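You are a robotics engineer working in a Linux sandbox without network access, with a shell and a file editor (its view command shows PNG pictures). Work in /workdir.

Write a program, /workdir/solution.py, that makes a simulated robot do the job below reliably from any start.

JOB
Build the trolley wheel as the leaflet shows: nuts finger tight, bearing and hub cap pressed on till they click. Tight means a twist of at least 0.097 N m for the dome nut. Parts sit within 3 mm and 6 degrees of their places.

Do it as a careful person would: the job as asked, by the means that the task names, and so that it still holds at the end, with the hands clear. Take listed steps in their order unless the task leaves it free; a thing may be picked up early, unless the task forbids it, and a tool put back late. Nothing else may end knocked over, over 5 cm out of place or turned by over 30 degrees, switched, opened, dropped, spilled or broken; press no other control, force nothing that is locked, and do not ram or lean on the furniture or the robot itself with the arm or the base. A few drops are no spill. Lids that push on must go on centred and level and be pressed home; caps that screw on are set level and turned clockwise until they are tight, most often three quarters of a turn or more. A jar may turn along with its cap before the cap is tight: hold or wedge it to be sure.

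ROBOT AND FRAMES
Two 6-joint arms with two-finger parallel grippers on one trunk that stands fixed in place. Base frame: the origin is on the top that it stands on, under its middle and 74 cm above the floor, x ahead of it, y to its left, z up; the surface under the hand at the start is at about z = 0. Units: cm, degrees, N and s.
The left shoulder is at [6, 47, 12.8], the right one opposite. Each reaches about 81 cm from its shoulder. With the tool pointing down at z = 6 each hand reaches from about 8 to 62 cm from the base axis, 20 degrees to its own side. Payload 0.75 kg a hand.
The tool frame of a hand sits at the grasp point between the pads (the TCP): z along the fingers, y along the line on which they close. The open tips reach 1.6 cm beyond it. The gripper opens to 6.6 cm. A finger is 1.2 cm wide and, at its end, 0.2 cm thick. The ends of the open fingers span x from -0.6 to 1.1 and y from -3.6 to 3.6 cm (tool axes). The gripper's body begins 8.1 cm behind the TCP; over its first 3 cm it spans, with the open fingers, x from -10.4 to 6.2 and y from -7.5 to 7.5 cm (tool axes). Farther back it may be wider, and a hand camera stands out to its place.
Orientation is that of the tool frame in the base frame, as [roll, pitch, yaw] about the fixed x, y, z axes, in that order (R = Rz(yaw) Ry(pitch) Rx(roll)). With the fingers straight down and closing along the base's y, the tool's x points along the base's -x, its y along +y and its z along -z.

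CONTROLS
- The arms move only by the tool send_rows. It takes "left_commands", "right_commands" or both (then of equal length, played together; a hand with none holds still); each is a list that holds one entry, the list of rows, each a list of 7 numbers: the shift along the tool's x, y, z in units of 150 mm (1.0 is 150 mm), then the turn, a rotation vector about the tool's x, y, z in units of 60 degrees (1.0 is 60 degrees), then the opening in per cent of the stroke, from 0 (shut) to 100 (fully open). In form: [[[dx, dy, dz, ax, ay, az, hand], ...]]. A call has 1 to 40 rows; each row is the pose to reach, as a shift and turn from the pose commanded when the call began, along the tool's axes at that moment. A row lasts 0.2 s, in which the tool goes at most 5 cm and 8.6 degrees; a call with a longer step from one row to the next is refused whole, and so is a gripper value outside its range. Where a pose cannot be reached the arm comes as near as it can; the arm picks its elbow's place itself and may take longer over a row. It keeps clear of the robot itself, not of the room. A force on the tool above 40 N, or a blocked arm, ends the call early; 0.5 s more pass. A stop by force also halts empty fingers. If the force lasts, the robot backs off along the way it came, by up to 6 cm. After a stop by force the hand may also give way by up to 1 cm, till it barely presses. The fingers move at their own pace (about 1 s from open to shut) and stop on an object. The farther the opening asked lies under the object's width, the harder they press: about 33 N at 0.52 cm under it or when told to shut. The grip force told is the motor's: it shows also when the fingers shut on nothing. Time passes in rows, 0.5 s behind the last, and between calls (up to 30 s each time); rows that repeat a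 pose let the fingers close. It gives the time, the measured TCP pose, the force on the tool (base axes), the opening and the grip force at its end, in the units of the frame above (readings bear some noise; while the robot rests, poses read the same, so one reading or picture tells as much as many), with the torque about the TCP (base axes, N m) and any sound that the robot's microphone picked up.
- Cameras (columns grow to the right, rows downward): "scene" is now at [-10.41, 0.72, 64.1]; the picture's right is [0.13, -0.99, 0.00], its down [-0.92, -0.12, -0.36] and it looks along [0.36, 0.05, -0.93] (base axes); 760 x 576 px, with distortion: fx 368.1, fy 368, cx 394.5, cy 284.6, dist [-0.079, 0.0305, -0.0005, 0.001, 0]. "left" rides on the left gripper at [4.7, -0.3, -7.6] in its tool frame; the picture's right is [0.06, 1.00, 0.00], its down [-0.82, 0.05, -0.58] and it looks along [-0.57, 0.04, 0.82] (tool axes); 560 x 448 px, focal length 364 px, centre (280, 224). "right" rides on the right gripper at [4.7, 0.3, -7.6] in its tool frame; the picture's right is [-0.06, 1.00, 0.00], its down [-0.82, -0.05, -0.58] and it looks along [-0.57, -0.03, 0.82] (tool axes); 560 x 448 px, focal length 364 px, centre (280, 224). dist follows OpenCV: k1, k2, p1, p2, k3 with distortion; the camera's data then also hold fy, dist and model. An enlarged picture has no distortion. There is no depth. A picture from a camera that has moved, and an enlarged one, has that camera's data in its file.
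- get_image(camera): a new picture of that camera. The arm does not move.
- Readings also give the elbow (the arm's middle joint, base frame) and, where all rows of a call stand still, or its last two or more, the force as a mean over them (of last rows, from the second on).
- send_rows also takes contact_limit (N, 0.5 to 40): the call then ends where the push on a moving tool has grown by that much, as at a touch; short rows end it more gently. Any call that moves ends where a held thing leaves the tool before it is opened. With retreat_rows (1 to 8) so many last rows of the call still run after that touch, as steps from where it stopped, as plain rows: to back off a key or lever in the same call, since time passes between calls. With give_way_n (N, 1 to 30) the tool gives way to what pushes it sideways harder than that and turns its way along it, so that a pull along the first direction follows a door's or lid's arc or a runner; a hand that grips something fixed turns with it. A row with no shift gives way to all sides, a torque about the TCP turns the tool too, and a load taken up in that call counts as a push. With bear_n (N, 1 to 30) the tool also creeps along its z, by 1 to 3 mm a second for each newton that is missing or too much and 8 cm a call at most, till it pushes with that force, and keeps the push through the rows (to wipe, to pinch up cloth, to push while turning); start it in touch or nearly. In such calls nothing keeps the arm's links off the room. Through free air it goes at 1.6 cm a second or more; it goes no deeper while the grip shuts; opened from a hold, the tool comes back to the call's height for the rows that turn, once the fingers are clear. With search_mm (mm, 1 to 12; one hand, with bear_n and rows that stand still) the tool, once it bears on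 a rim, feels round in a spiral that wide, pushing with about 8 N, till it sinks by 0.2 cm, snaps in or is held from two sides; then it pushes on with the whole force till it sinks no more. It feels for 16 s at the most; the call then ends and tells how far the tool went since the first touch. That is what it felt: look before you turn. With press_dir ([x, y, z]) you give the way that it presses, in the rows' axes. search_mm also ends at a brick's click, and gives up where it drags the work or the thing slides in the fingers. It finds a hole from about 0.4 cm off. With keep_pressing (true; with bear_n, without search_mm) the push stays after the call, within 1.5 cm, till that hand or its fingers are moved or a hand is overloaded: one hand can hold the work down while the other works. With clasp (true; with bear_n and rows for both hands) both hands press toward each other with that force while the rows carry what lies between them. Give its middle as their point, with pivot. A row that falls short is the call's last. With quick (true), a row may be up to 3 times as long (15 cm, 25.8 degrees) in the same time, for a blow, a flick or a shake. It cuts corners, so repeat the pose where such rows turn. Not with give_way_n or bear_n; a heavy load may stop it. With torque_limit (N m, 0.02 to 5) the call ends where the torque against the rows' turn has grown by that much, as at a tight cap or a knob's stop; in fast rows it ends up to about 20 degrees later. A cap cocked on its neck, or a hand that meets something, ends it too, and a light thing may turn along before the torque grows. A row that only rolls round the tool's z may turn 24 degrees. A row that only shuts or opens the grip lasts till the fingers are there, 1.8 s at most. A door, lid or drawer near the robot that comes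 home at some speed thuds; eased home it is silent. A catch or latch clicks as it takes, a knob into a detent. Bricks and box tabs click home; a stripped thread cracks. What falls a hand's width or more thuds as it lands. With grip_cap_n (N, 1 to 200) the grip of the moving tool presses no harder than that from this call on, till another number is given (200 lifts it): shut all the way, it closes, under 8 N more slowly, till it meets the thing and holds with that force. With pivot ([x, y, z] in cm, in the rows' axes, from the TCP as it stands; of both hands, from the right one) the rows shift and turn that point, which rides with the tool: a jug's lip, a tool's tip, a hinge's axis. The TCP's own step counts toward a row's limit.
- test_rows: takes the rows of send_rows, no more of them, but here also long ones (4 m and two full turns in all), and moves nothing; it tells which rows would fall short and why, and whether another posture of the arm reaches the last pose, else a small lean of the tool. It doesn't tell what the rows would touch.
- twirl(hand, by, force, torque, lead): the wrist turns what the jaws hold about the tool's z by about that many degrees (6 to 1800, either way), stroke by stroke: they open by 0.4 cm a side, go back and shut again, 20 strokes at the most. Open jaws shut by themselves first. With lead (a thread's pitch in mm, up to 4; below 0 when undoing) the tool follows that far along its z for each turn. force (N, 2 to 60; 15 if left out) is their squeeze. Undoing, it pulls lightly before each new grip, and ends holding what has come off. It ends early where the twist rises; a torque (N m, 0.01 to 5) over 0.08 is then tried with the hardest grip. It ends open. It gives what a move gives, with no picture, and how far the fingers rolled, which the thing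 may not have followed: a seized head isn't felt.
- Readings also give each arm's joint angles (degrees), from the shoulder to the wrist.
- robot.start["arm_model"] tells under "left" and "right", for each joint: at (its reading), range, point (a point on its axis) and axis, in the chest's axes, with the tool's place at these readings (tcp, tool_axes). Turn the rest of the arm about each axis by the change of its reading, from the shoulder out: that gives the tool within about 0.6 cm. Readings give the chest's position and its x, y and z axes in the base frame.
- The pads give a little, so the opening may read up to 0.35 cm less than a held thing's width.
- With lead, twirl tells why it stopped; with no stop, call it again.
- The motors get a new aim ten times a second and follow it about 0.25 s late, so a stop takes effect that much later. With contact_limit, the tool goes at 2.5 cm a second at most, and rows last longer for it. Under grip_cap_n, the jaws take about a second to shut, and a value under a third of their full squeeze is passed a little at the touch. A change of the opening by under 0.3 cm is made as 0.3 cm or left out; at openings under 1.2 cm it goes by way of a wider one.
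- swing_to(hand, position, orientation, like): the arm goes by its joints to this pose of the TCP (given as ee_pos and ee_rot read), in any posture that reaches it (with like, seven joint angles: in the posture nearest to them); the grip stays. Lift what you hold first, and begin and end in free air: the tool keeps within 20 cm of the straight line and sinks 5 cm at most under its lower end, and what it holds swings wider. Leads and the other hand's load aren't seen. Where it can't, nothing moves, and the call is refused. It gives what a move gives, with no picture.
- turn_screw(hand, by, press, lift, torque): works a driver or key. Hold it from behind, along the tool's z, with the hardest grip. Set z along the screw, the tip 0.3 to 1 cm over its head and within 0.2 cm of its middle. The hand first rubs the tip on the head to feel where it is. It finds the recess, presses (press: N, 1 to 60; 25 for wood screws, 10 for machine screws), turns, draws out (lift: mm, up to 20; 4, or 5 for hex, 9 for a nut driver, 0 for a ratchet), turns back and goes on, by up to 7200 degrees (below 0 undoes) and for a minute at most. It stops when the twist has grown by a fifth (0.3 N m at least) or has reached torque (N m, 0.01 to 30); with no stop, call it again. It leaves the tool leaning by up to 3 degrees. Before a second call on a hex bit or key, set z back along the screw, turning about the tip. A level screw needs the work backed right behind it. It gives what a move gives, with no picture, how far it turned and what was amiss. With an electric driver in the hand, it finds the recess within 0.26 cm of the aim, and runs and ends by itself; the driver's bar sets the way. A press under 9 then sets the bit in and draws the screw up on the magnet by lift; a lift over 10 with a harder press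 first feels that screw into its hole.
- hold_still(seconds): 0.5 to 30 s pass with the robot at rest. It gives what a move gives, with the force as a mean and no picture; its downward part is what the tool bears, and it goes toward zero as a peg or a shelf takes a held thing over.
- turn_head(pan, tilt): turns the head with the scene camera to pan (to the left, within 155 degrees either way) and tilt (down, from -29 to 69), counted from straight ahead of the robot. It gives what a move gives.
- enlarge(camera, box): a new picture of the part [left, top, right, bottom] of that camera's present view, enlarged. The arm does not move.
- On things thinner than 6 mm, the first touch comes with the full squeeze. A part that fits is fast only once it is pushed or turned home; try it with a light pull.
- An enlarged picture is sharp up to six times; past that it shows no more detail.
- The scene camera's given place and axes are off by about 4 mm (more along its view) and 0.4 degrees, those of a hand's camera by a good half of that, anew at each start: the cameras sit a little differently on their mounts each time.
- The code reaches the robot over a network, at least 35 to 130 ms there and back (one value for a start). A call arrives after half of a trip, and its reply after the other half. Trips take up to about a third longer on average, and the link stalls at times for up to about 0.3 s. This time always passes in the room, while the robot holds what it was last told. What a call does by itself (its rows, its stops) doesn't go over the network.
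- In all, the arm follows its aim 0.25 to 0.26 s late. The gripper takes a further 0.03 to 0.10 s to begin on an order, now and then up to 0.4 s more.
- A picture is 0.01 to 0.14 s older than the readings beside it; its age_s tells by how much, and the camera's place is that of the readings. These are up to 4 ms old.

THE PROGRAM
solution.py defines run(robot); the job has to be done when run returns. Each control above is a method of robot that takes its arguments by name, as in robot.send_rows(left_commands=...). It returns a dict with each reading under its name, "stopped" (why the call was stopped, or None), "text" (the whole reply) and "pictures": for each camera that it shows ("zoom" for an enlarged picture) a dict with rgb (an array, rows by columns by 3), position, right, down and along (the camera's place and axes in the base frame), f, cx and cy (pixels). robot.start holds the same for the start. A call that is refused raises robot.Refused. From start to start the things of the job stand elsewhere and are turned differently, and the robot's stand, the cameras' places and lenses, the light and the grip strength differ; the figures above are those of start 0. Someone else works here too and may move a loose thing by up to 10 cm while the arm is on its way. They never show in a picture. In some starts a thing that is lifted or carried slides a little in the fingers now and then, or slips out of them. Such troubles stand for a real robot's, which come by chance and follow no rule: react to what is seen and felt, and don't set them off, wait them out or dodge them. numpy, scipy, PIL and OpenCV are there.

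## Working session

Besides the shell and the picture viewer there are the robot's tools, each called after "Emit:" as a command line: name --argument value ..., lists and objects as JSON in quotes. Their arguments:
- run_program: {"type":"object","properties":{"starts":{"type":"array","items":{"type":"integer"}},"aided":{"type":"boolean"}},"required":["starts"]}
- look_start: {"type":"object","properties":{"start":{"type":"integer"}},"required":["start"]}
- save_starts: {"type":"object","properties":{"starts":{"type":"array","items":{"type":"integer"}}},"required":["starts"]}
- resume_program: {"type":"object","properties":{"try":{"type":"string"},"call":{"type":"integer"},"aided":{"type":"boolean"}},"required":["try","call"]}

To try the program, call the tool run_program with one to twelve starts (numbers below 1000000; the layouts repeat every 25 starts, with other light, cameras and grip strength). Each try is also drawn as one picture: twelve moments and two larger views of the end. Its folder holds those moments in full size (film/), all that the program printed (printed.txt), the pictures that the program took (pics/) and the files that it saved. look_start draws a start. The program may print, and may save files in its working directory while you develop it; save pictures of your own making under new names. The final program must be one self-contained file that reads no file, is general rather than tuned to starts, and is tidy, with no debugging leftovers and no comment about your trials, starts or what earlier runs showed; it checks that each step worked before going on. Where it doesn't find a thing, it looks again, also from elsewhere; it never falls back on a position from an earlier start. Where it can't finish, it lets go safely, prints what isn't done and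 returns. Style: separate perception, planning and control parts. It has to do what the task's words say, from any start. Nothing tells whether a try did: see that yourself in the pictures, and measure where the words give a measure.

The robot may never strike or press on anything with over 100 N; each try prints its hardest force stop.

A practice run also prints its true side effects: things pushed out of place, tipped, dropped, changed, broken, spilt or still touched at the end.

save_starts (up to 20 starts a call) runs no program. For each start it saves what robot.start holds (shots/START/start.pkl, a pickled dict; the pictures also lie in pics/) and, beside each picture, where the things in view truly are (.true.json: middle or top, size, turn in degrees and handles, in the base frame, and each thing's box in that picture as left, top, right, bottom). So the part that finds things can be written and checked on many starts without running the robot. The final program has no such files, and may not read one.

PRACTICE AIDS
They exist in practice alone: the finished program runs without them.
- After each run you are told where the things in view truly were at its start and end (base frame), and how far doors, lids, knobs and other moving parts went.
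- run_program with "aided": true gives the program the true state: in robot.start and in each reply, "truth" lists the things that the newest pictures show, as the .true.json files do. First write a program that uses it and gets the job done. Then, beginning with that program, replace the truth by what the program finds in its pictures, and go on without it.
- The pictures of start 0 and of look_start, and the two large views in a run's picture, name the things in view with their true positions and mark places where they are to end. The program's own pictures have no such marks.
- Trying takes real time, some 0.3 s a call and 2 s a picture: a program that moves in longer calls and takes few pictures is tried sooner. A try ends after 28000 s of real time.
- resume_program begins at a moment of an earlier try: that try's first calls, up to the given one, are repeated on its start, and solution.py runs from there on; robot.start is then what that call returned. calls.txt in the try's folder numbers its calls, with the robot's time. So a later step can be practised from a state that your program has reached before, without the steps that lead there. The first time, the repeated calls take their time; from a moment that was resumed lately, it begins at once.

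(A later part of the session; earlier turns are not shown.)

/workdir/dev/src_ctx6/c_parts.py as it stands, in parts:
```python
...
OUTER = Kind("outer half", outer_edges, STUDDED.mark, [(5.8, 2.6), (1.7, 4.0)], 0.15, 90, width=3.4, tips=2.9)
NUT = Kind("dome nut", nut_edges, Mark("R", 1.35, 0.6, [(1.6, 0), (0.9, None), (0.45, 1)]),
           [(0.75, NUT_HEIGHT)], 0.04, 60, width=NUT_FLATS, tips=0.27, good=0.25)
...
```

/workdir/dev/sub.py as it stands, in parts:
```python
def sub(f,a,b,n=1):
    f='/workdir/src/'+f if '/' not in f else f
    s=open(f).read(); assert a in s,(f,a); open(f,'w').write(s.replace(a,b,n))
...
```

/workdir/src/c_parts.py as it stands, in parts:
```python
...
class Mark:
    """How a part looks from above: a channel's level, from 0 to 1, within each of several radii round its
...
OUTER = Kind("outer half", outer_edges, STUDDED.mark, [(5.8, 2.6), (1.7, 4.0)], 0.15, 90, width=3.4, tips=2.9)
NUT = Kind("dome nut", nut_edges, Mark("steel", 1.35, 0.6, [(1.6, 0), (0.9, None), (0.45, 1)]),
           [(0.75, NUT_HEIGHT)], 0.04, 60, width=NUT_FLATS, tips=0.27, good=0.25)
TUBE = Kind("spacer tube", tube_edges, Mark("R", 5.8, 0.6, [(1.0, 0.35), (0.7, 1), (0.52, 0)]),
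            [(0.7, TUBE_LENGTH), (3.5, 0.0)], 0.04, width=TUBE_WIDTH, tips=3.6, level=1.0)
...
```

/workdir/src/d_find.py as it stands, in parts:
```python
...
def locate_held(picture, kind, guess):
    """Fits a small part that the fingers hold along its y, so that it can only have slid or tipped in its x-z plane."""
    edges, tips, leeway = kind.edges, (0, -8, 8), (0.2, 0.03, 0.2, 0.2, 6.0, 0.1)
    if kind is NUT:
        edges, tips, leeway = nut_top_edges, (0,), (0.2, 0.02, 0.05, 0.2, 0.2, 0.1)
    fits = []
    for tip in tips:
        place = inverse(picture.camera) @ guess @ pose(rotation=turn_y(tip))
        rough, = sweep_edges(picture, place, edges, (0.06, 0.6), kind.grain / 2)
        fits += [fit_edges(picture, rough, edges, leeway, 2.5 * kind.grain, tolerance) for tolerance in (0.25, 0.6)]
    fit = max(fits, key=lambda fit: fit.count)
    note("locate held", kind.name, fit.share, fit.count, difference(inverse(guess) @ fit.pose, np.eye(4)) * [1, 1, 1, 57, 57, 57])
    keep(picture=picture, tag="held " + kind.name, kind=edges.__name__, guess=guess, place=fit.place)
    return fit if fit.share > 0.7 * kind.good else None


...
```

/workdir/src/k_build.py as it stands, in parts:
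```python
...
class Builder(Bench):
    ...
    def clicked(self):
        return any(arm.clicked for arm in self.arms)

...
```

```bash
cd /workdir && cat src/k_build.py
```

```text
# ======================================================================================
# Planning: the steps of the leaflet
# ======================================================================================
PITCH = 0.125                                  # of the studs' thread
THREAD_START = 5.87                            # where a nut's underside rests before it is turned
RUN_PRESS, TIGHT_PRESS = 6.0, 12.0             # keep the hand on the nut, and the wheel from turning along
TIGHT_STEP = 12.0
TIGHT_LAG = 0.75                               # degrees that the wrist gives under 0.15 N m
NUT_OPENING = 2.0
FINGERTIPS = np.array([PAD, 0, TIP])
HUB_FACINGS = [(0, facing) for facing in range(45, 360, 90)]
PRESS_OPENINGS = {TUBE: 0.9, BEARING: 1.5, CAP: 2.2}
ATTEMPTS = 6


def sits_right(part, aside, above):
    """Whether a pose, taken from a part's seat, is centred, low and level."""
    return part is not None and np.linalg.norm(part[:2, 3]) < aside and part[2, 3] < above and tilt_of(part) < 3


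class Builder(Bench):
    def build(self):
        """Takes the leaflet's steps in order, as far as they succeed."""
        steps = [("finding the parts", self.prepare), ("the studded half", self.make_room), ("the tyre", self.fit_tyre),
                 ("the outer half", self.fit_outer_half), ("the dome nuts", self.fit_nut),
                 ("the spacer tube", self.fit_tube), ("the bearing", lambda: self.fit_pressed(BEARING)),
                 ("the hub cap", lambda: self.fit_pressed(CAP))]
        try:
            while steps:
                note("=====", steps[0][0])
                self.attempt(steps[0][1])
                if steps[0][1] != self.fit_nut or sum(self.nuts.values()) == len(STUD_PLACES):
                    steps.pop(0)
            print("The wheel is built.")
        except Failure as failure:
            print("Stopped: %s. Not done: %s." % (failure, ", ".join(name for name, _ in steps)))
        try:
            self.attempt(self.clear_hands)
        except Failure as failure:
            print("The hands could not be parked: %s." % failure)
            if self.load:
                self.load.arm.let_go()

    def attempt(self, step):
        """Runs a step; after a failure it clears the hands and starts the step afresh."""
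        self.shunned, failure = [], None
        for _ in range(ATTEMPTS):
            self.tried = []
            try:
                if failure:
                    self.clear_hands()
                if isinstance(failure, WheelLost):
                    self.find_wheel()
                return step()
            except (Failure, self.robot.Refused) as error:
                note("FAILURE", error)
                failure = error
                self.shunned += self.tried[-1:]
        raise Failure(failure)

    def prepare(self):
        self.find_wheel()
        for arm in sorted(self.arms, key=lambda arm: arm.reach(self.wheel[:3, 3])):
            self.calibrate(arm)
        self.survey()

    def make_room(self):
        """Shifts the studded half a little if the tyre would meet the mast or a loose part."""
        here, posts = self.wheel[:3, 3] * [1, 1, 0], self.obstacles(self.wheel[:3, 3])
        shifts = [distance * direction(angle) for distance in (0, 1.5, 2.5, 3.5) for angle in range(0, 360, 15)]
        shift = min(shifts, key=lambda shift: np.linalg.norm(shift)
                    + 5 * max(0.0, 11.0 - clearance((here + shift)[None], posts)))
        if np.linalg.norm(shift) > 0:
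            arm = self.arm_for(here)
            self.look_over_wheel(arm)
            self.grab(arm, STUDDED, self.wheel)
            self.wheel = pose(shift) @ self.wheel
            self.set_down(self.wheel, 0.0)

    # ---- the large parts, guided by the other hand's camera ----
    def watch(self, eye):
        """Places a hand so that it sees the wheel from the side, clear of the other hand."""
        target = apply(self.wheel, 4 * UP)
        views = [((38 - distance) / 4 + (pitch + 20) / 20, eye.viewpoint(target, eye.bearing(target), distance, pitch, angle))
                 for distance in (38, 34, 30) for pitch, angle in ((-20, 27), (-5, 40))]
        eye.travel(self.choose(eye, views, FULL_OPENING, 20)[0], 20, opening=FULL_OPENING)

    def carry_watched(self, hover, offset, tolerance):
        """Brings the load to `hover` above the table, centred on the wheel and turned by `offset` and some
        quarter turns against it. Gives the tool's pose for that."""
        load = self.load
        arm, kind, eye = load.arm, load.kind, self.other(load.arm)
        self.watch(eye)
        self.sight_wheel(eye)
        goal = self.wheel[:3, 3] + hover * UP
        options = [(0, standing(goal + 2 * UP, yaw_of(self.wheel) + offset + yaw) @ inverse(load.held)) for yaw in range(0, 360, 90)]
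        tool, = self.choose(arm, options, 0, carry_height(kind), leaving=goal)
        arm.travel(tool, carry_height(kind))
        expected, spread = load.pose, 3.0
        for _ in range(5):
            fit = locate(eye.look_at(apply(expected, 2.5 * UP), kind.radius + spread), kind, expected, spread, 8.0)
            if fit is None or not arm.holds(kind.width):
                raise Failure("the %s does not show in the hand" % kind.name)
            expected, spread = standing(goal, nearest_yaw(yaw_of(self.wheel), yaw_of(fit.pose), kind.symmetry)), 1.0
            miss = difference(expected, fit.pose)
            tool = pose(load.pose[:3, 3] + miss[:3], turn(miss[3:]) @ load.pose[:3, :3]) @ inverse(load.held)
            note("watched", miss[:3], np.degrees(miss[3:]))
            if np.linalg.norm(miss[:2]) < tolerance and abs(miss[2]) < 0.4 and np.linalg.norm(miss[3:]) < tolerance / 4:
                break
            arm.settle(tool, tolerance, 1.0, 3)
        return tool

    def seating_of(self, kind, eye):
        """A large part's pose in the wheel's frame, as seen by the hand that has measured the wheel from there."""
        fit = locate(eye.look_at(apply(self.wheel, 2.5 * UP), kind.radius + 1.0), kind, self.wheel, 1.0, 8.0)
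        note("seated", kind.name, fit and (inverse(self.wheel) @ fit.pose)[:3, 2:].T, [(t["centre"], t["tilt"]) for t in self.robot.truth or [] if "rim" in t["name"] or "tyre" in t["name"]])
        return None if fit is None else inverse(self.wheel) @ fit.pose

    def press_down(self, spot):
        """Bears down with the shut fingertips on a `spot` in the wheel's frame."""
        arm = self.arm_for(apply(self.wheel, spot))
        self.look_over_wheel(arm)
        point = apply(self.wheel, spot)
        options = [(0, pointing_down(point, arm.bearing(point) + twist) @ pose(-FINGERTIPS)) for twist in range(-90, 91, 30)]
        tool, = self.choose(arm, options, 0, 12, 1.5, self.wheel[:3, 3])
        arm.travel(raised(tool, 1.5), 12, opening=0)
        arm.move(tool, 0.4, free=False)
        for force in (8, 12, 16, 16, 16):
            arm.bear(tool, force)
        arm.bear(tool)
        arm.lift(5.0, free=False)
        self.park(arm)

    def lay_tyre(self):
        load = self.fetch(TYRE)
        arm = load.arm
        seat = raised(self.carry_watched(6.0, 45 - heading(inverse(load.held)[:3, 3]), 0.15), -5.55)
        arm.move(seat, 0.4, free=False)
        note("tyre down", difference(arm.tool, seat))
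        if arm.tool[2, 3] - seat[2, 3] > 1.5:
            raise Failure("the tyre does not go down over the studded half")
        self.stage, self.loose[TYRE] = TYRED, 0
        self.release(7.0)

    def fit_tyre(self):
        if self.loose[TYRE]:
            self.lay_tyre()
        for _ in range(3):
            eye = self.witness
            self.park(self.other(eye))
            self.watch(eye)
            self.sight_wheel(eye)
            tyre = self.seating_of(TYRE, eye)
            if sits_right(tyre, 0.6, 0.6):
                return
            if tyre is None or np.linalg.norm(tyre[:2, 3]) > 1.5:
                break
            self.press_down(apply(tyre, TYRE_WALL * direction(heading(-tyre[:3, 2])) + TYRE.height * UP))
        self.stage, self.loose[TYRE], self.spots[TYRE] = STUDDED, 1, [self.wheel[:3, 3].copy()]
        raise Failure("the tyre does not sit right")

    def fit_outer_half(self):
        arm = self.fetch(OUTER).arm
        seat = raised(self.carry_watched(STUD_TOP + 0.5, 0, 0.06), RIM_FACE - STUD_TOP - 0.5)
        for height in (2.6, 1.0, 0.0):
            arm.move(raised(seat, height), 0.25, free=False)
            note("outer down", height, difference(arm.tool, raised(seat, height)), arm.reply[arm.side + "_force"])
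            if arm.tool[2, 3] - seat[2, 3] > height + 0.25:
                arm.seek(6, 0.3)
                note("searched", difference(arm.tool, seat))
                break
        if arm.tool[2, 3] - seat[2, 3] > 0.6:
            raise Failure("the outer half does not go down over the studs")
        self.load = None
        arm.grip(OUTER.width + 1.0)
        arm.back_off(4)
        self.park(arm)
        if not sits_right(self.seating_of(JOINED, self.other(arm)), 1.2, 0.45):
            self.spots[OUTER] = [apply(self.wheel, (RIM_FACE + 0.5) * UP)]
            raise Failure("the outer half does not sit right")
        self.stage, self.loose[OUTER], self.witness = JOINED, 0, arm

    # ---- the small parts, guided by the carrying hand's camera ----
    def check_load(self):
        """Measures how a small part sits in the fingers. One that has slid far has to be gripped anew."""
        load = self.load
        if load is None:
            return
        arm, expected = load.arm, load.arm.tool @ load.gripped
        fit = locate_held(arm.look_at(apply(expected, load.kind.height / 2 * UP), 2.6), load.kind, expected)
        if fit is None or not arm.holds(load.kind.width):
            raise Failure("the %s does not show in the fingers" % load.kind.name)
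        load.held = inverse(arm.tool) @ fit.pose
        slide = difference(load.held, load.gripped)
        if np.linalg.norm(slide[:3]) > (0.25 if load.kind is NUT else 0.45) or np.linalg.norm(slide[3:]) > np.radians(4):
            raise Failure("the %s has slid in the fingers" % load.kind.name)

    def measure_wheel_closely(self, arm):
        """Refines the wheel's pose from what shows of it beside the fingers."""
        picture = self.wheel_picture(arm, apply(self.wheel, FLANGE_TOP * UP), 7)
        fit = refine(picture, JOINED, self.wheel)
        if fit is None:
            raise WheelLost("the wheel does not show beside the fingers")
        self.wheel = upright(fit.pose, STUD_TOP)

    def hover(self, arm, spot, facings, tolerance, point=None, opening=0):
        """Brings the load's underside, or else a `point` of the tool, to a `spot` in the wheel's frame. `facings`
        are (cost, facing), also in the wheel's frame. Gives the tool's pose."""

        def tool_for(facing):
            return self.wheel @ pointing_down(spot, facing) @ pose(-(self.load.held[:3, 3] if point is None else point))

        options = [(cost, tool_for(facing), facing) for cost, facing in facings]
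        height = options[0][1][2, 3] - spot[2] + CARRY
        _, facing = self.choose(arm, options, max(opening, 2.0), height, 0, self.wheel[:3, 3])
        view = arm.viewpoint(apply(self.wheel, FLANGE_TOP * UP), yaw_of(self.wheel) + facing, 20, angle=18)
        arm.travel(raised(view, max(0.0, height - view[2, 3])), height, opening=opening)
        self.check_load()
        self.sight_wheel(arm)
        if self.moved:
            raise Failure("the wheel has been moved")
        arm.travel(raised(tool_for(facing), 1.5), 0)
        for allowed in tolerance + 0.015 * np.arange(7):
            arm.settle(tool_for(facing), 0.7 * allowed, 1.2, 3)
            self.measure_wheel_closely(arm)
            self.check_load()
            miss = difference(tool_for(facing), arm.tool)
            note("hover miss", miss[:3], np.degrees(miss[3:]), self.load and true_miss(self.robot, self.load.kind, spot))
            if np.linalg.norm(miss[:2]) < allowed:
                return tool_for(facing)
        raise Failure("the %s hand does not come to rest over the wheel" % arm.side)

    def bring_over(self, kind, spot, facings, tolerance=0.07):
        """Fetches a small part and holds it at a `spot` in the wheel's frame. Gives the arm and the tool's pose."""
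        arm = self.fetch(kind).arm
        return arm, self.hover(arm, spot, facings, tolerance)

    def find_on_wheel(self, kind, seat, most):
        """The pose, from its `seat` in the wheel's frame, of a small part that stands up to `most` over it.
        None if it shows there from no side."""
        arm, middle = self.witness, seat + (TOPS[kind][1] + most / 2) * UP
        self.park(self.other(arm))
        for twist in (0, 60, -60):
            self.view(arm, apply(self.wheel, middle), 17, twist, 12, 30)
            self.sight_wheel(arm)
            part = locate_over_seat(arm.look_at(apply(self.wheel, middle), 2.5), kind, self.wheel @ pose(seat), most)
            if part is not None:
                return inverse(self.wheel @ pose(seat)) @ part
        return None

    def nut_height(self, stud):
        """How far the nut on a stud stands over the flange; None if there is none."""
        nut = self.find_on_wheel(NUT, STUD_PLACES[stud] + FLANGE_TOP * UP, 0.8)
        return None if nut is None else nut[2, 3]

    def count_nuts(self):
        """Finds which studs carry a nut, if the wheel has been moved, and so maybe turned, before all are tight."""
        if self.moved and self.nuts and sum(self.nuts.values()) < len(STUD_PLACES):
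            studs = [stud for stud in range(len(STUD_PLACES)) if self.nut_height(stud) is not None]
            if len(studs) > len(self.nuts):
                raise Failure("the nuts on the wheel cannot be made out")
            self.nuts = dict.fromkeys(studs, all(self.nuts.values()))
            self.loose[NUT] = len(STUD_PLACES) - len(studs)
        self.moved = False

    def roll_window(self, arm):
        """The range of the hand's roll, in degrees, over which it can turn where it is."""
        ends = []
        for way in (-1, 1):
            for end in way * np.arange(152, -150, -30):
                path = [arm.tool @ pose(rotation=turn_z(angle - arm.rolled)) for angle in np.linspace(arm.rolled, end, 30)]
                if crowding(path[-1], 0, MAST_POSTS) < 1.5 and arm.can_follow(path, arm.opening):
                    break
            ends.append(float(end))
        if ends[1] - ends[0] < 120:
            raise Failure("the hand has no room to turn the nut")
        return ends

    def regrip(self, arm, anchor, low, height):
        """Opens, turns back by as many flats as there is room for, and shuts on a nut that stands `height` over
        the flange. Gives the wrist's lag when it turns freely."""
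        arm.bear(anchor)
        arm.grip(NUT_OPENING)
        lag = arm.roll(anchor, -60 * ((arm.rolled - low + 2) // 60), 20)
        for _ in range(3):
            miss = arm.tool[2, 3] - TIP - (self.wheel[2, 3] + FLANGE_TOP + height + 0.35)
            note("regrip", miss, difference(arm.tool, anchor)[:2], lag)
            if abs(miss) < 0.17:
                break
            arm.settle(raised(arm.over(anchor), -miss), 0.06, 0.8, 2)
        arm.grip(0)
        if not arm.holds(NUT.width):
            raise Failure("the nut is not between the fingers")
        return lag

    def run_down(self, arm, anchor, window, height):
        """Turns a nut down by `height`, stroke by stroke."""
        while height > 0.005:
            if window[1] - arm.rolled < 30:
                self.regrip(arm, anchor, window[0], height)
            stroke = min(window[1] - arm.rolled, 360 * height / PITCH)
            arm.roll(anchor, stroke, 20, RUN_PRESS)
            height -= PITCH * stroke / 360
            note("stroke", round(stroke), height, arm.tool[2, 3] - TIP - self.wheel[2, 3] - FLANGE_TOP, arm.width, true_nut(self.robot, anchor))

    def tighten(self, arm, anchor, window, most):
        """Turns a nut on in short steps, by `most` degrees at most, till it resists: till its corners start to
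        prise the fingers apart, which takes about 0.2 N m, or the wrist keeps lagging."""
        for step in range(int(most / TIGHT_STEP)):
            tips = arm.tool[2, 3] - TIP - self.wheel[2, 3] - FLANGE_TOP
            if step == 0 or window[1] - arm.rolled < TIGHT_STEP or tips < 0.03:
                free_lag = max(0.35, self.regrip(arm, anchor, window[0], 0.0))
                narrowest, strained = arm.width, 0
            lag = arm.roll(anchor, TIGHT_STEP, 6, TIGHT_PRESS)
            narrowest, strained = min(narrowest, arm.width), strained + 1 if lag > free_lag + TIGHT_LAG else 0
            note("step", lag, tips, arm.width, arm.reply[arm.side + "_grip_force"], true_nut(self.robot, anchor))
            if arm.width > narrowest + 0.015 or strained == 3:
                return
        raise Failure("the nut does not get tight")

    def start_nut(self, stud, facings):
        """Sets a nut on a stud. Gives the arm, the tool's pose on the stud's axis and how far the nut turns down freely."""
        arm, tool = self.bring_over(NUT, STUD_PLACES[stud] + (THREAD_START + 0.45) * UP, facings)
        tool = raised(tool, -0.55)
        arm.move(tool, 0.15, free=False)
        note("nut down", difference(arm.tool, tool), arm.rolled, true_nut(self.robot, tool))
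        tool = tool @ pose(self.load.held[:3, 3] * [1, 1, 0])
        self.load, self.nuts[stud] = None, False
        self.loose[NUT] -= 1
        return arm, tool, THREAD_START - FLANGE_TOP

    def resume_nut(self, stud, facings):
        """Takes hold of a nut that is on a stud already. Gives the same as start_nut."""
        arm, height = self.witness, self.nut_height(stud)
        if height is None:
            del self.nuts[stud]
            self.loose[NUT] += 1
            raise Failure("the nut has come off its stud")
        spot = STUD_PLACES[stud] + (FLANGE_TOP + max(height, 0) + NUT.tips + 1.8) * UP
        tool = raised(self.hover(arm, spot, facings, 0.1, TIP * UP, NUT_OPENING), -1.75)
        arm.move(tool, 0.3, free=False)
        arm.grip(0)
        if not arm.holds(NUT.width):
            raise Failure("the nut is not between the fingers")
        return arm, tool, height - 0.15

    def fit_nut(self):
        """Tightens a nut that is not yet tight, or else puts on the next one, crosswise."""
        if not self.nuts:
            self.look_over_wheel(self.witness)
        self.count_nuts()
        stud = min((stud for stud in (0, 2, 1, 3) if not self.nuts.get(stud)), key=lambda stud: stud not in self.nuts)
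        facings = [(abs(aside) / 90, 90 * stud + aside) for aside in range(-180, 180, 15)]
        resumed = stud in self.nuts
        arm, tool, height = (self.resume_nut if resumed else self.start_nut)(stud, facings)
        window = self.roll_window(arm)
        self.run_down(arm, tool, window, height)
        self.tighten(arm, tool, window, 900 if resumed else 300)
        arm.bear(tool)
        arm.grip(NUT_OPENING)
        arm.lift(3.0, free=False)
        height = self.nut_height(stud)
        note(true_nut(self.robot, tool))
        if height is None or height > 0.25:
            raise Failure("the nut is not down on the flange")
        self.nuts[stud] = True

    def press_home(self, kind, part):
        """Presses a part on the hub down with both fingertips, ever harder till it clicks. Of a cocked one, a
        finger meets the high side first."""
        arm, top = self.witness, SEATS[kind] + part[2, 3] + kind.height
        spot = max(top + np.linalg.norm(part[:2, 2]), BOSS_TOP) + 0.4
        facings = [(abs(direction(facing) @ part[:3, 2]) * 20, facing) for _, facing in HUB_FACINGS]
        tool = self.hover(arm, spot * UP, facings, 0.12, FINGERTIPS, PRESS_OPENINGS[kind])
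        arm.lift(top - spot - 0.1, 0.3, free=False)
        force = 6.0
        while force < 24 if kind is TUBE else force < 50 and not self.clicked():
            before = arm.tool[2, 3]
            reply = arm.bear(tool, force)
            note("press", force, arm.tool[2, 3] - TIP - self.wheel[2, 3], reply[arm.side + "_force"], true_miss(self.robot, kind, UP * 0))
            force += 10 if reply["stopped"] else 1 if before - arm.tool[2, 3] > 0.15 else 4
        arm.bear(tool)
        arm.lift(3.0, free=False)

    def find_on_hub(self, kind):
        part = self.find_on_wheel(kind, SEATS[kind] * UP, 2.5 if kind is TUBE else 1.2)
        note(true_miss(self.robot, kind, UP * 0))
        if part is None:
            self.loose[kind] = 1
            raise Failure("the %s is not on the hub" % kind.name)
        return part

    def insert_tube(self):
        arm, tool = self.bring_over(TUBE, (POCKET_FLOOR + 0.35) * UP, HUB_FACINGS)
        for depth in (1.0, POCKET_FLOOR + 0.35 + TUBE.tips - BOSS_TOP - 0.25):
            arm.move(raised(tool, -depth), 0.2, free=False)
            note("tube down", difference(arm.tool, raised(tool, -depth)), true_miss(self.robot, TUBE, UP * 0))
            if arm.tool[2, 3] - tool[2, 3] + depth > 0.35:
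                arm.seek(5, 0.3)
                break
        if arm.tool[2, 3] - tool[2, 3] > -1.0:
            raise Failure("the spacer tube does not go into the hub")
        self.load, self.loose[TUBE] = None, 0
        arm.grip(TUBE.width + 0.9)
        arm.back_off(3)

    def fit_tube(self):
        self.count_nuts()
        if self.loose[TUBE]:
            self.insert_tube()
        tube = self.find_on_hub(TUBE)
        if tube[2, 3] > 0.3:
            self.press_home(TUBE, tube)
            if self.find_on_hub(TUBE)[2, 3] > 0.4:
                raise Failure("the spacer tube is not down in the hub")

    def set_on_hub(self, kind):
        """Sets the bearing or the cap on the hub and starts it in with a light push."""
        arm, tool = self.bring_over(kind, (BOSS_TOP + 0.3) * UP, HUB_FACINGS, 0.12 if kind is CAP else 0.07)
        for each in self.arms:
            each.clicked = False
        arm.move(raised(tool, -0.6), 0.15, free=False)
        note("set on", difference(arm.tool, tool), true_miss(self.robot, kind, UP * 0))
        for force in (4, 8):
            arm.bear(tool, force)
            note("started", difference(arm.tool, tool), true_miss(self.robot, kind, UP * 0))
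        arm.bear(tool)
        self.loose[kind] = 0
        self.release(3.0)

    def take_bearing_off(self, part):
        """Lifts a cocked bearing off the hub, by the ends of the line that it has tipped about."""
        arm, facings = self.witness, [(0, heading(part[:3, 2]) + way) for way in (0, 180)]
        tool = raised(self.hover(arm, (BOSS_TOP + 1.3) * UP, facings, 0.1, FINGERTIPS, BEARING.width + 0.45), -1.35)
        arm.move(tool, 0.3, free=False)
        arm.bear(tool)
        arm.grip(0)
        note("taken off", difference(arm.tool, tool), arm.width, true_miss(self.robot, BEARING, UP * 0))
        if not arm.holds(BEARING.width):
            raise Failure("the fingers missed the bearing")
        self.load = Load(arm, BEARING, inverse(arm.tool) @ self.wheel @ raised(part, SEATS[BEARING]))
        self.loose[BEARING] = 1
        arm.lift(3.0, 0.5, free=False)

    def clicked(self):
        return any(arm.clicked for arm in self.arms)

    def fit_pressed(self, kind):
        self.count_nuts()
        set_on_now = self.loose[kind]
        if set_on_now:
            self.set_on_hub(kind)
        part = self.find_on_hub(kind)
        if kind is BEARING and set_on_now and tilt_of(part) > 8:
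            self.take_bearing_off(part)
            raise Failure("the bearing lay cocked on the hub")
        for _ in range(2):
            if part[2, 3] > 0.2 or not self.clicked():
                self.press_home(kind, part)
                part = self.find_on_hub(kind)
        if part[2, 3] > 0.2 or tilt_of(part) > 4:
            raise Failure("the %s is not down on its seat" % kind.name)
        if not self.clicked():
            print("The %s is down on its seat, but no click was heard." % kind.name)


def run(robot):
    Builder(robot).build()
```

```bash
cd /workdir && cat dev/sub.py dev/build.py dev/x12.py dev/z_dev.py
```

```text
def sub(f,a,b,n=1):
    f='/workdir/src/'+f if '/' not in f else f
    s=open(f).read(); assert a in s,(f,a); open(f,'w').write(s.replace(a,b,n))
def subdef(f,name,new):
    """replace a whole def (top-level or method) by name"""
    import re
    f='/workdir/src/'+f if '/' not in f else f
    s=open(f).read(); m=re.search(r'^( *)def '+name+r'\(',s,re.M); assert m,name
    ind=len(m.group(1)); lines=s[m.start():].split('\n'); k=1
    while k<len(lines) and (not lines[k].strip() or len(lines[k])-len(lines[k].lstrip())>ind): k+=1
    while not lines[k-1].strip(): k-=1
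    rest='\n'.join(lines[k:])
    if not new: rest=rest.lstrip('\n')
    open(f,'w').write(s[:m.start()]+new.rstrip('\n')+('\n' if new else '')+rest)
import glob,sys,re,pickle,zlib,base64
src=''.join(open(f).read() for f in sorted(glob.glob('/workdir/src/[a-y]_*.py')))
mode=sys.argv[1]
if mode=='final':
    src=''.join(l for l in src.splitlines(True) if not re.match(r'\s*(note|keep)\(',l)).rstrip()+'\n'
else:
    src+=open('/workdir/dev/z_dev.py').read()
    if len(sys.argv)>2:
        st,ck=pickle.load(open(glob.glob(f'/workdir/runs/{sys.argv[2]}*')[0]+'/ck.pkl','rb')); n=int(sys.argv[3])
        src+='CHECKPOINT=%r\n'%base64.b64encode(zlib.compress(pickle.dumps((st,ck[n],n))))
    if mode!='dev': src+=open('/workdir/dev/xa.py').read()+open(mode).read()
    else: src+='experiment=run\n'
    src+='\ndef run(robot): devrun(robot,experiment)\n'
compile(src,'solution.py','exec'); open('/workdir/solution.py','w').write(src)
class Dropper(Builder):
    def hover(self, arm, spot, facings, tolerance, point=None, opening=0):
        kind=self.load and self.load.kind
        key=kind and (kind.name,self.loose[kind])
        if key in self.todo:
            self.todo.remove(key); rng=np.random.default_rng(int(abs(self.wheel[0,3]*1000))); h=carry_height(kind)
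            view=arm.viewpoint(apply(self.wheel,FLANGE_TOP*UP),arm.bearing(self.wheel[:3,3]),20,angle=18); view=raised(view,max(0,h-view[2,3]))
            path=arm.route(view,h); path=[p for p in path if flat_distance(p[:3,3],self.wheel[:3,3])>13] or path[:1]
            n=max(1,int(len(path)*rng.uniform(.3,1)))
            arm.follow(path[:n])
            arm.move(arm.tool@pose(rotation=turn_z(rng.uniform(-30,30))@turn_y(rng.choice([-35,35]) if kind is NUT else 6))); arm.grip(kind.width+1.5)
            self.robot.hold_still(seconds=2)
            note('DROP',kind.name,path[n-1][:3,3])
            raise Failure('dropped on purpose')
        return Builder.hover(self,arm,spot,facings,tolerance,point,opening)
    def grab(self,arm,kind,part):
        note('GRAB',kind.name,part[:3,3],round(yaw_of(part)),[(t['centre'],t['tilt'],t['yaw']) for t in truth(self.robot,TRUE.get(kind.stood_up.name,'')) if flat_distance(t['centre'],part[:3,3])<3])
        return Builder.grab(self,arm,kind,part)
    def set_down(self,part,height):
        note('SETDOWN',self.load.kind.name,part[:3,3],round(yaw_of(part)),round(tilt_of(self.load.held)))
        return Builder.set_down(self,part,height)
def experiment(robot):
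    b=Dropper(robot); b.todo=[('dome nut',4),('dome nut',1),('spacer tube',1)]
    b.build()
import pickle,time,traceback,base64,zlib,copy
np.set_printoptions(precision=2,suppress=True,linewidth=200)
_LOG=[None,None,0]
def note(*a):
    if _LOG[0]: print(f'[{_LOG[2]}]',*[round(float(x),2) if isinstance(x,(float,np.floating)) else x for x in a],file=_LOG[0],flush=True)
_KEEP=[]; _CK={}; _B=[None]
def keep(**k):
    if 'picture' in k:
        p=k.pop('picture'); k['pic']=dict(rgb=p.rgb.astype('u1'),focal=p.focal,centre=p.centre,camera=p.camera.copy(),dist=p.dist,hidden=np.packbits(p.hidden>0))
    k['call']=_LOG[2]; _KEEP.append(k)
def _kinds(): return {k:v for k,v in globals().items() if isinstance(v,Kind)}
def _enc(x,b):
    if isinstance(x,Kind): return ('K',[k for k,v in _kinds().items() if v is x][0])
    if isinstance(x,Arm): return ('A',x.side)
    if isinstance(x,Load): return ('L',_enc(vars(x),b))
    if isinstance(x,dict): return {_enc(k,b):_enc(v,b) for k,v in x.items()}
    if isinstance(x,list): return [_enc(v,b) for v in x]
    return copy.deepcopy(x)
def _dec(x,b):
    if isinstance(x,tuple) and len(x)==2 and isinstance(x[0],str) and x[0]=='K': return _kinds()[x[1]]
    if isinstance(x,tuple) and len(x)==2 and isinstance(x[0],str) and x[0]=='A': return b.arms[x[1]=='right']
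    if isinstance(x,tuple) and len(x)==2 and isinstance(x[0],str) and x[0]=='L': return Load(**_dec(x[1],b))
    if isinstance(x,dict): return {_dec(k,b):_dec(v,b) for k,v in x.items()}
    if isinstance(x,list): return [_dec(v,b) for v in x]
    return x
def _snap():
    b=_B[0]
    if b is None or not hasattr(b,'shunned'): return
    _CK[_LOG[2]]=dict(b=_enc({k:v for k,v in vars(b).items() if k not in('robot','arms')},b),
        arms=[(_enc({k:v for k,v in vars(a).items() if k not in('robot','chain','lens','calibration','reply')},b),_enc({k:v for k,v in vars(a.calibration).items() if k!='chain'},b)) for a in b.arms])
_init=Builder.__init__
def _init2(s,r): _B[0]=s; _init(s,r)
Builder.__init__=_init2
def resumed(robot):
    st,ck,call=pickle.loads(zlib.decompress(base64.b64decode(CHECKPOINT))); now=robot.start
    for p in st['pictures'].values(): p['rgb']=np.zeros(p['rgb'],'u1')
    robot.start=st; b=Builder(robot); vars(b).update(_dec(ck['b'],b)); _LOG[2]=call
    for a,(x,c) in zip(b.arms,ck['arms']): vars(a).update(_dec(x,b)); vars(a.calibration).update(c)
    r=robot.hold_still(seconds=.5)
    for a in b.arms: a.read(r)
    return b
class Spy:
    def __init__(s,r): s._r=r; s.start=r.start; s.Refused=r.Refused; s.truth=r.start.get('truth')
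    def __getattr__(s,n):
        f=getattr(s._r,n)
        def g(**k):
            _snap()
            try: r=f(**k)
            except s.Refused as e: note('REFUSED',n,e); raise
            _LOG[2]+=1
            if r.get('truth'): s.truth=r['truth']
            extra=[l for l in r['text'].split('\n') if not l.startswith(('clock','left_','right_','chest','head pan','left joints','right joints','taken','every row','stops so far')) and 'times; it has' not in l]
            if extra and n!='test_rows': note('TEXT',n,{a:b for a,b in k.items() if 'commands' not in a and a not in('position','like','orientation')},extra)
            return r
        return g
def truth(robot,name): return [t for t in (robot.truth or []) if t['name']==name]
TRUE={'dome nut':'dome nut','spacer tube':'spacer tube','bearing':'wheel bearing','hub cap':'hub cap'}
def true_miss(robot,kind,spot):
    w=truth(robot,'studded rim half') or truth(robot,'outer rim half'); p=truth(robot,TRUE[kind.name])
    if not w or not p: return None
    c=np.array(w[0]['centre'])*[1,1,0]; r=np.hypot(*spot[:2])
    goals=[c+r*direction(w[0]['yaw']+90*k) for k in range(4)]
    t=max(p,key=lambda t:t['centre'][2]); d=min((np.array(t['centre'])-g for g in goals),key=lambda d:np.hypot(*d[:2]))
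    return 'true',d,t['tilt']
def true_nut(robot,anchor):
    w=truth(robot,'studded rim half'); p=truth(robot,'dome nut')
    if not w or not p: return None
    t=min(p,key=lambda t:flat_distance(t['centre'],anchor[:3,3]))
    return 'nut',t['centre'],t['tilt'],'rel',round(wrap(t['yaw']-w[0]['yaw'])),'wheel',w[0]['centre'][:2],w[0]['yaw']
def devrun(robot,f):
    _LOG[0]=open('notes.txt','w'); t=time.time(); spy=Spy(robot)
    try: f(spy)
    except Exception: note(traceback.format_exc()); print(traceback.format_exc()[-200:])
    note('real',time.time()-t,'cpu',time.process_time()); _snap()
    st=dict(spy.start); st.pop('truth',0); st['pictures']={k:dict(p,rgb=p['rgb'].shape) for k,p in st['pictures'].items()}
    pickle.dump(_KEEP,open('keep.pkl','wb')); pickle.dump((st,_CK),open('ck.pkl','wb'))
```

```bash
cd /workdir && cat > /tmp/ed.py <<'E'
import sys; sys.path.insert(0,'dev')
from sub import *
sub('c_parts.py','Mark("steel", 1.35,','Mark("R", 1.35,')
sub('c_parts.py','tips=0.27, good=0.25)','tips=0.27, good=0.3)')
sub('d_find.py','''    edges, tips, leeway = kind.edges, (0, -8, 8), (0.2, 0.03, 0.2, 0.2, 6.0, 0.1)
    if kind is NUT:
        edges, tips, leeway = nut_top_edges, (0,), (0.2, 0.02, 0.05, 0.2, 0.2, 0.1)
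''','''    edges, tips, leeway, good = kind.edges, (0, -8, 8), (0.2, 0.03, 0.2, 0.2, 6.0, 0.1), 0.35
    if kind is NUT:
        edges, tips, leeway, good = nut_top_edges, (0,), (0.2, 0.02, 0.05, 0.2, 0.2, 0.1), 0.175
''')
sub('d_find.py','return fit if fit.share > 0.7 * kind.good else None','return fit if fit.share > good else None')
sub('k_build.py','''        force = 6.0
        while force < 24 if kind is TUBE else force < 50 and not self.clicked():
''','''        force, most = 6.0, 24.0 if kind is TUBE else 50.0
        while force < most and (kind is TUBE or not self.clicked()):
''')
E
python3 /tmp/ed.py && python3 dev/build.py dev/x12.py; ls runs | tail -3
```

```text
033_start159
033_start160
033_start161
```

Emit:
run_program --starts '[175,176,177,178,179,180,181,182,183,184,185,186]' --aided true

```text
start 175: the program ran to its end; ended at 1634 s after 1087 calls; force stops 0; side effects: none; picture: runs/034_start175/film.png
truly, at the start (base frame, cm): studded rim half middle [14.0, -4.4, 3.0], turned -72.0 degrees; trolley tyre middle [15.8, 26.0, 2.5], turned -75.0 degrees; outer rim half middle [26.3, -23.2, 2.0], turned -21.0 degrees; spacer tube middle [20.7, -36.3, 3.4], turned -108.0 degrees; dome nut middle [5.2, -18.9, 0.9], turned -51.0 degrees; dome nut middle [3.8, -15.4, 0.9], turned -106.0 degrees; dome nut middle [3.8, -25.2, 0.9], turned -83.0 degrees; dome nut middle [12.8, -28.2, 0.9], turned -91.0 degrees; wheel bearing middle [9.8, -22.6, 0.4], turned -104.0 degrees; hub cap middle [9.8, -33.7, 0.7], turned -110.0 degrees; peg block middle [20.7, -36.3, 1.2], turned -108.0 degrees
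truly, at the end (base frame, cm): studded rim half middle [17.4, -4.9, 3.0], turned -76.0 degrees; trolley tyre middle [17.4, -5.0, 2.6], turned -57.0 degrees; outer rim half middle [17.4, -4.9, 4.6], turned 14.0 degrees; spacer tube middle [17.4, -4.9, 3.3], turned 46.0 degrees; dome nut middle [21.1, -3.9, 6.1], turned 76.0 degrees; dome nut middle [13.6, -5.9, 6.1], turned 120.0 degrees; dome nut middle [18.3, -8.7, 6.1], turned 179.0 degrees; dome nut middle [16.4, -1.1, 6.1], turned -59.0 degrees; wheel bearing middle [17.4, -4.9, 6.2], turned -127.0 degrees; hub cap middle [17.4, -4.9, 6.2], turned -125.0 degrees; peg block middle [20.7, -37.2, 1.2], turned -102.0 degrees
The wheel is built.

start 176: the program ran to its end; ended at 1644 s after 1058 calls; force stops 0; side effects: none; picture: runs/034_start176/film.png
truly, at the start (base frame, cm): studded rim half middle [14.8, 3.1, 3.0], turned 141.0 degrees; trolley tyre middle [8.6, -23.6, 2.5], turned 92.0 degrees; outer rim half middle [3.9, 21.3, 2.0], turned 127.0 degrees; spacer tube middle [17.8, 37.0, 3.4], turned 102.0 degrees; dome nut middle [27.5, 14.3, 0.9], turned 126.0 degrees; dome nut middle [24.8, 20.5, 0.9], turned 67.0 degrees; dome nut middle [20.8, 24.5, 0.9], turned 123.0 degrees; dome nut middle [31.7, 24.9, 0.9], turned 113.0 degrees; wheel bearing middle [16.9, 14.7, 0.4], turned 89.0 degrees; hub cap middle [23.9, 29.2, 0.7], turned 86.0 degrees; peg block middle [17.8, 37.0, 1.2], turned 102.0 degrees
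truly, at the end (base frame, cm): studded rim half middle [17.5, 2.0, 3.0], turned 138.0 degrees; trolley tyre middle [17.5, 2.0, 2.6], turned 99.0 degrees; outer rim half middle [17.6, 1.9, 4.6], turned 138.0 degrees; spacer tube middle [17.5, 2.0, 3.3], turned 2.0 degrees; dome nut middle [14.6, 4.6, 6.1], turned -132.0 degrees; dome nut middle [20.4, -0.7, 6.1], turned -143.0 degrees; dome nut middle [20.1, 4.8, 6.1], turned -24.0 degrees; dome nut middle [14.9, -0.9, 6.1], turned 17.0 degrees; wheel bearing middle [17.6, 1.9, 6.2], turned 73.0 degrees; hub cap middle [17.6, 1.9, 6.2], turned 43.0 degrees; peg block middle [17.8, 36.9, 1.2], turned 102.0 degrees
The wheel is built.

start 177: the simulator could not run this start; take another

start 178: the simulator could not run this start; take another

start 179: the simulator could not run this start; take another

start 180: the program ran to its end; ended at 1563 s after 994 calls; force stops 0; side effects: none; picture: runs/034_start180/film.png
truly, at the start (base frame, cm): studded rim half middle [13.8, -10.4, 3.0], turned -37.0 degrees; trolley tyre middle [22.4, 18.7, 2.5], turned -68.0 degrees; outer rim half middle [25.3, -32.4, 2.0], turned -64.0 degrees; spacer tube middle [28.2, -45.2, 3.4], turned -105.0 degrees; dome nut middle [1.8, -14.5, 0.9], turned -84.0 degrees; dome nut middle [12.1, -31.4, 0.9], turned -108.0 degrees; dome nut middle [9.1, -22.7, 0.9], turned -100.0 degrees; dome nut middle [8.2, -28.1, 0.9], turned -74.0 degrees; wheel bearing middle [13.2, -26.5, 0.4], turned -108.0 degrees; hub cap middle [2.3, -25.6, 0.7], turned -96.0 degrees; peg block middle [28.2, -45.2, 1.2], turned -105.0 degrees; leaflet middle [50.5, -12.4, 13.3], turned -86.0 degrees
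truly, at the end (base frame, cm): studded rim half middle [15.1, -11.9, 3.0], turned -37.0 degrees; trolley tyre middle [15.0, -11.9, 2.6], turned -12.0 degrees; outer rim half middle [15.0, -11.9, 4.6], turned -37.0 degrees; spacer tube middle [15.1, -11.9, 3.3], turned 74.0 degrees; dome nut middle [17.4, -8.8, 6.1], turned 67.0 degrees; dome nut middle [12.8, -15.0, 6.1], turned -104.0 degrees; dome nut middle [12.0, -9.6, 6.1], turned 105.0 degrees; dome nut middle [18.2, -14.2, 6.1], turned -70.0 degrees; wheel bearing middle [15.0, -11.9, 6.2], turned -80.0 degrees; hub cap middle [15.0, -11.9, 6.2], turned -98.0 degrees; peg block middle [28.2, -45.2, 1.2], turned -105.0 degrees; leaflet middle [50.5, -12.4, 13.3], turned -86.0 degrees
The wheel is built.

start 181: the program ran to its end; ended at 1612 s after 1078 calls; force stops 0; side effects: none; picture: runs/034_start181/film.png
truly, at the start (base frame, cm): studded rim half middle [14.9, 1.1, 3.0], turned -30.0 degrees; trolley tyre middle [12.1, 26.6, 2.5], turned -112.0 degrees; outer rim half middle [22.8, -22.8, 2.0], turned -70.0 degrees; spacer tube middle [29.7, -35.7, 3.4], turned -68.0 degrees; dome nut middle [2.2, -11.9, 0.9], turned -110.0 degrees; dome nut middle [-0.2, -8.6, 0.9], turned -106.0 degrees; dome nut middle [1.8, -20.5, 0.9], turned -69.0 degrees; dome nut middle [11.3, -22.1, 0.9], turned -105.0 degrees; wheel bearing middle [10.8, -13.2, 0.4], turned -60.0 degrees; hub cap middle [2.9, -26.1, 0.7], turned -85.0 degrees; peg block middle [29.7, -35.7, 1.2], turned -68.0 degrees; leaflet middle [44.9, 10.9, 13.3], turned -84.0 degrees
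truly, at the end (base frame, cm): studded rim half middle [16.3, 1.4, 3.0], turned -33.0 degrees; trolley tyre middle [16.3, 1.4, 2.6], turned -135.0 degrees; outer rim half middle [16.3, 1.4, 4.6], turned -34.0 degrees; spacer tube middle [16.3, 1.4, 3.3], turned -95.0 degrees; dome nut middle [13.0, 3.5, 6.1], turned 106.0 degrees; dome nut middle [18.4, 4.6, 6.1], turned 130.0 degrees; dome nut middle [19.5, -0.8, 6.1], turned -64.0 degrees; dome nut middle [14.1, -1.9, 6.1], turned 44.0 degrees; wheel bearing middle [16.3, 1.4, 6.2], turned -40.0 degrees; hub cap middle [16.3, 1.4, 6.2], turned -82.0 degrees; peg block middle [29.7, -35.7, 1.2], turned -68.0 degrees; leaflet middle [44.9, 10.9, 13.3], turned -84.0 degrees
The wheel is built.

start 182: the simulator could not run this start; take another

start 183: the simulator could not run this start; take another

start 184: the program ran to its end; ended at 815 s after 565 calls; force stops 0; side effects: none; picture: runs/034_start184/film.png
truly, at the start (base frame, cm): studded rim half middle [18.7, -4.0, 3.0], turned -30.0 degrees; trolley tyre middle [15.0, 26.6, 2.5], turned -64.0 degrees; outer rim half middle [28.3, -22.3, 2.0], turned -32.0 degrees; spacer tube middle [30.5, -34.7, 3.4], turned -90.0 degrees; dome nut middle [9.9, -22.5, 0.9], turned -93.0 degrees; dome nut middle [7.0, -25.7, 0.9], turned -90.0 degrees; dome nut middle [2.2, -26.8, 0.9], turned -70.0 degrees; dome nut middle [3.3, -16.8, 0.9], turned -57.0 degrees; wheel bearing middle [7.9, -15.5, 0.4], turned -75.0 degrees; hub cap middle [12.1, -30.9, 0.7], turned -108.0 degrees; peg block middle [30.5, -34.7, 1.2], turned -90.0 degrees; leaflet middle [47.8, 13.9, 13.3], turned -94.0 degrees
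truly, at the end (base frame, cm): studded rim half middle [18.5, -4.0, 3.0], turned -31.0 degrees; trolley tyre middle [18.4, -3.9, 2.6], turned -90.0 degrees; outer rim half middle [18.5, -3.9, 4.6], turned -32.0 degrees; spacer tube middle [30.5, -34.7, 3.4], turned -90.0 degrees; dome nut middle [15.1, -1.9, 6.1], turned 44.0 degrees; dome nut middle [21.8, -6.0, 6.1], turned 12.0 degrees; dome nut middle [-0.9, -31.8, 0.7], turned -76.0 degrees; dome nut middle [20.5, -0.6, 6.1], turned 13.0 degrees; wheel bearing middle [7.9, -15.5, 0.4], turned -75.0 degrees; hub cap middle [12.1, -30.9, 0.7], turned -108.0 degrees; peg block middle [30.5, -34.7, 1.2], turned -90.0 degrees; leaflet middle [47.8, 13.9, 13.3], turned -94.0 degrees
Stopped: the right hand has no room there. Not done: the dome nuts, the spacer tube, the bearing, the hub cap.

start 185: the simulator could not run this start; take another

start 186: the simulator could not run this start; take another
```

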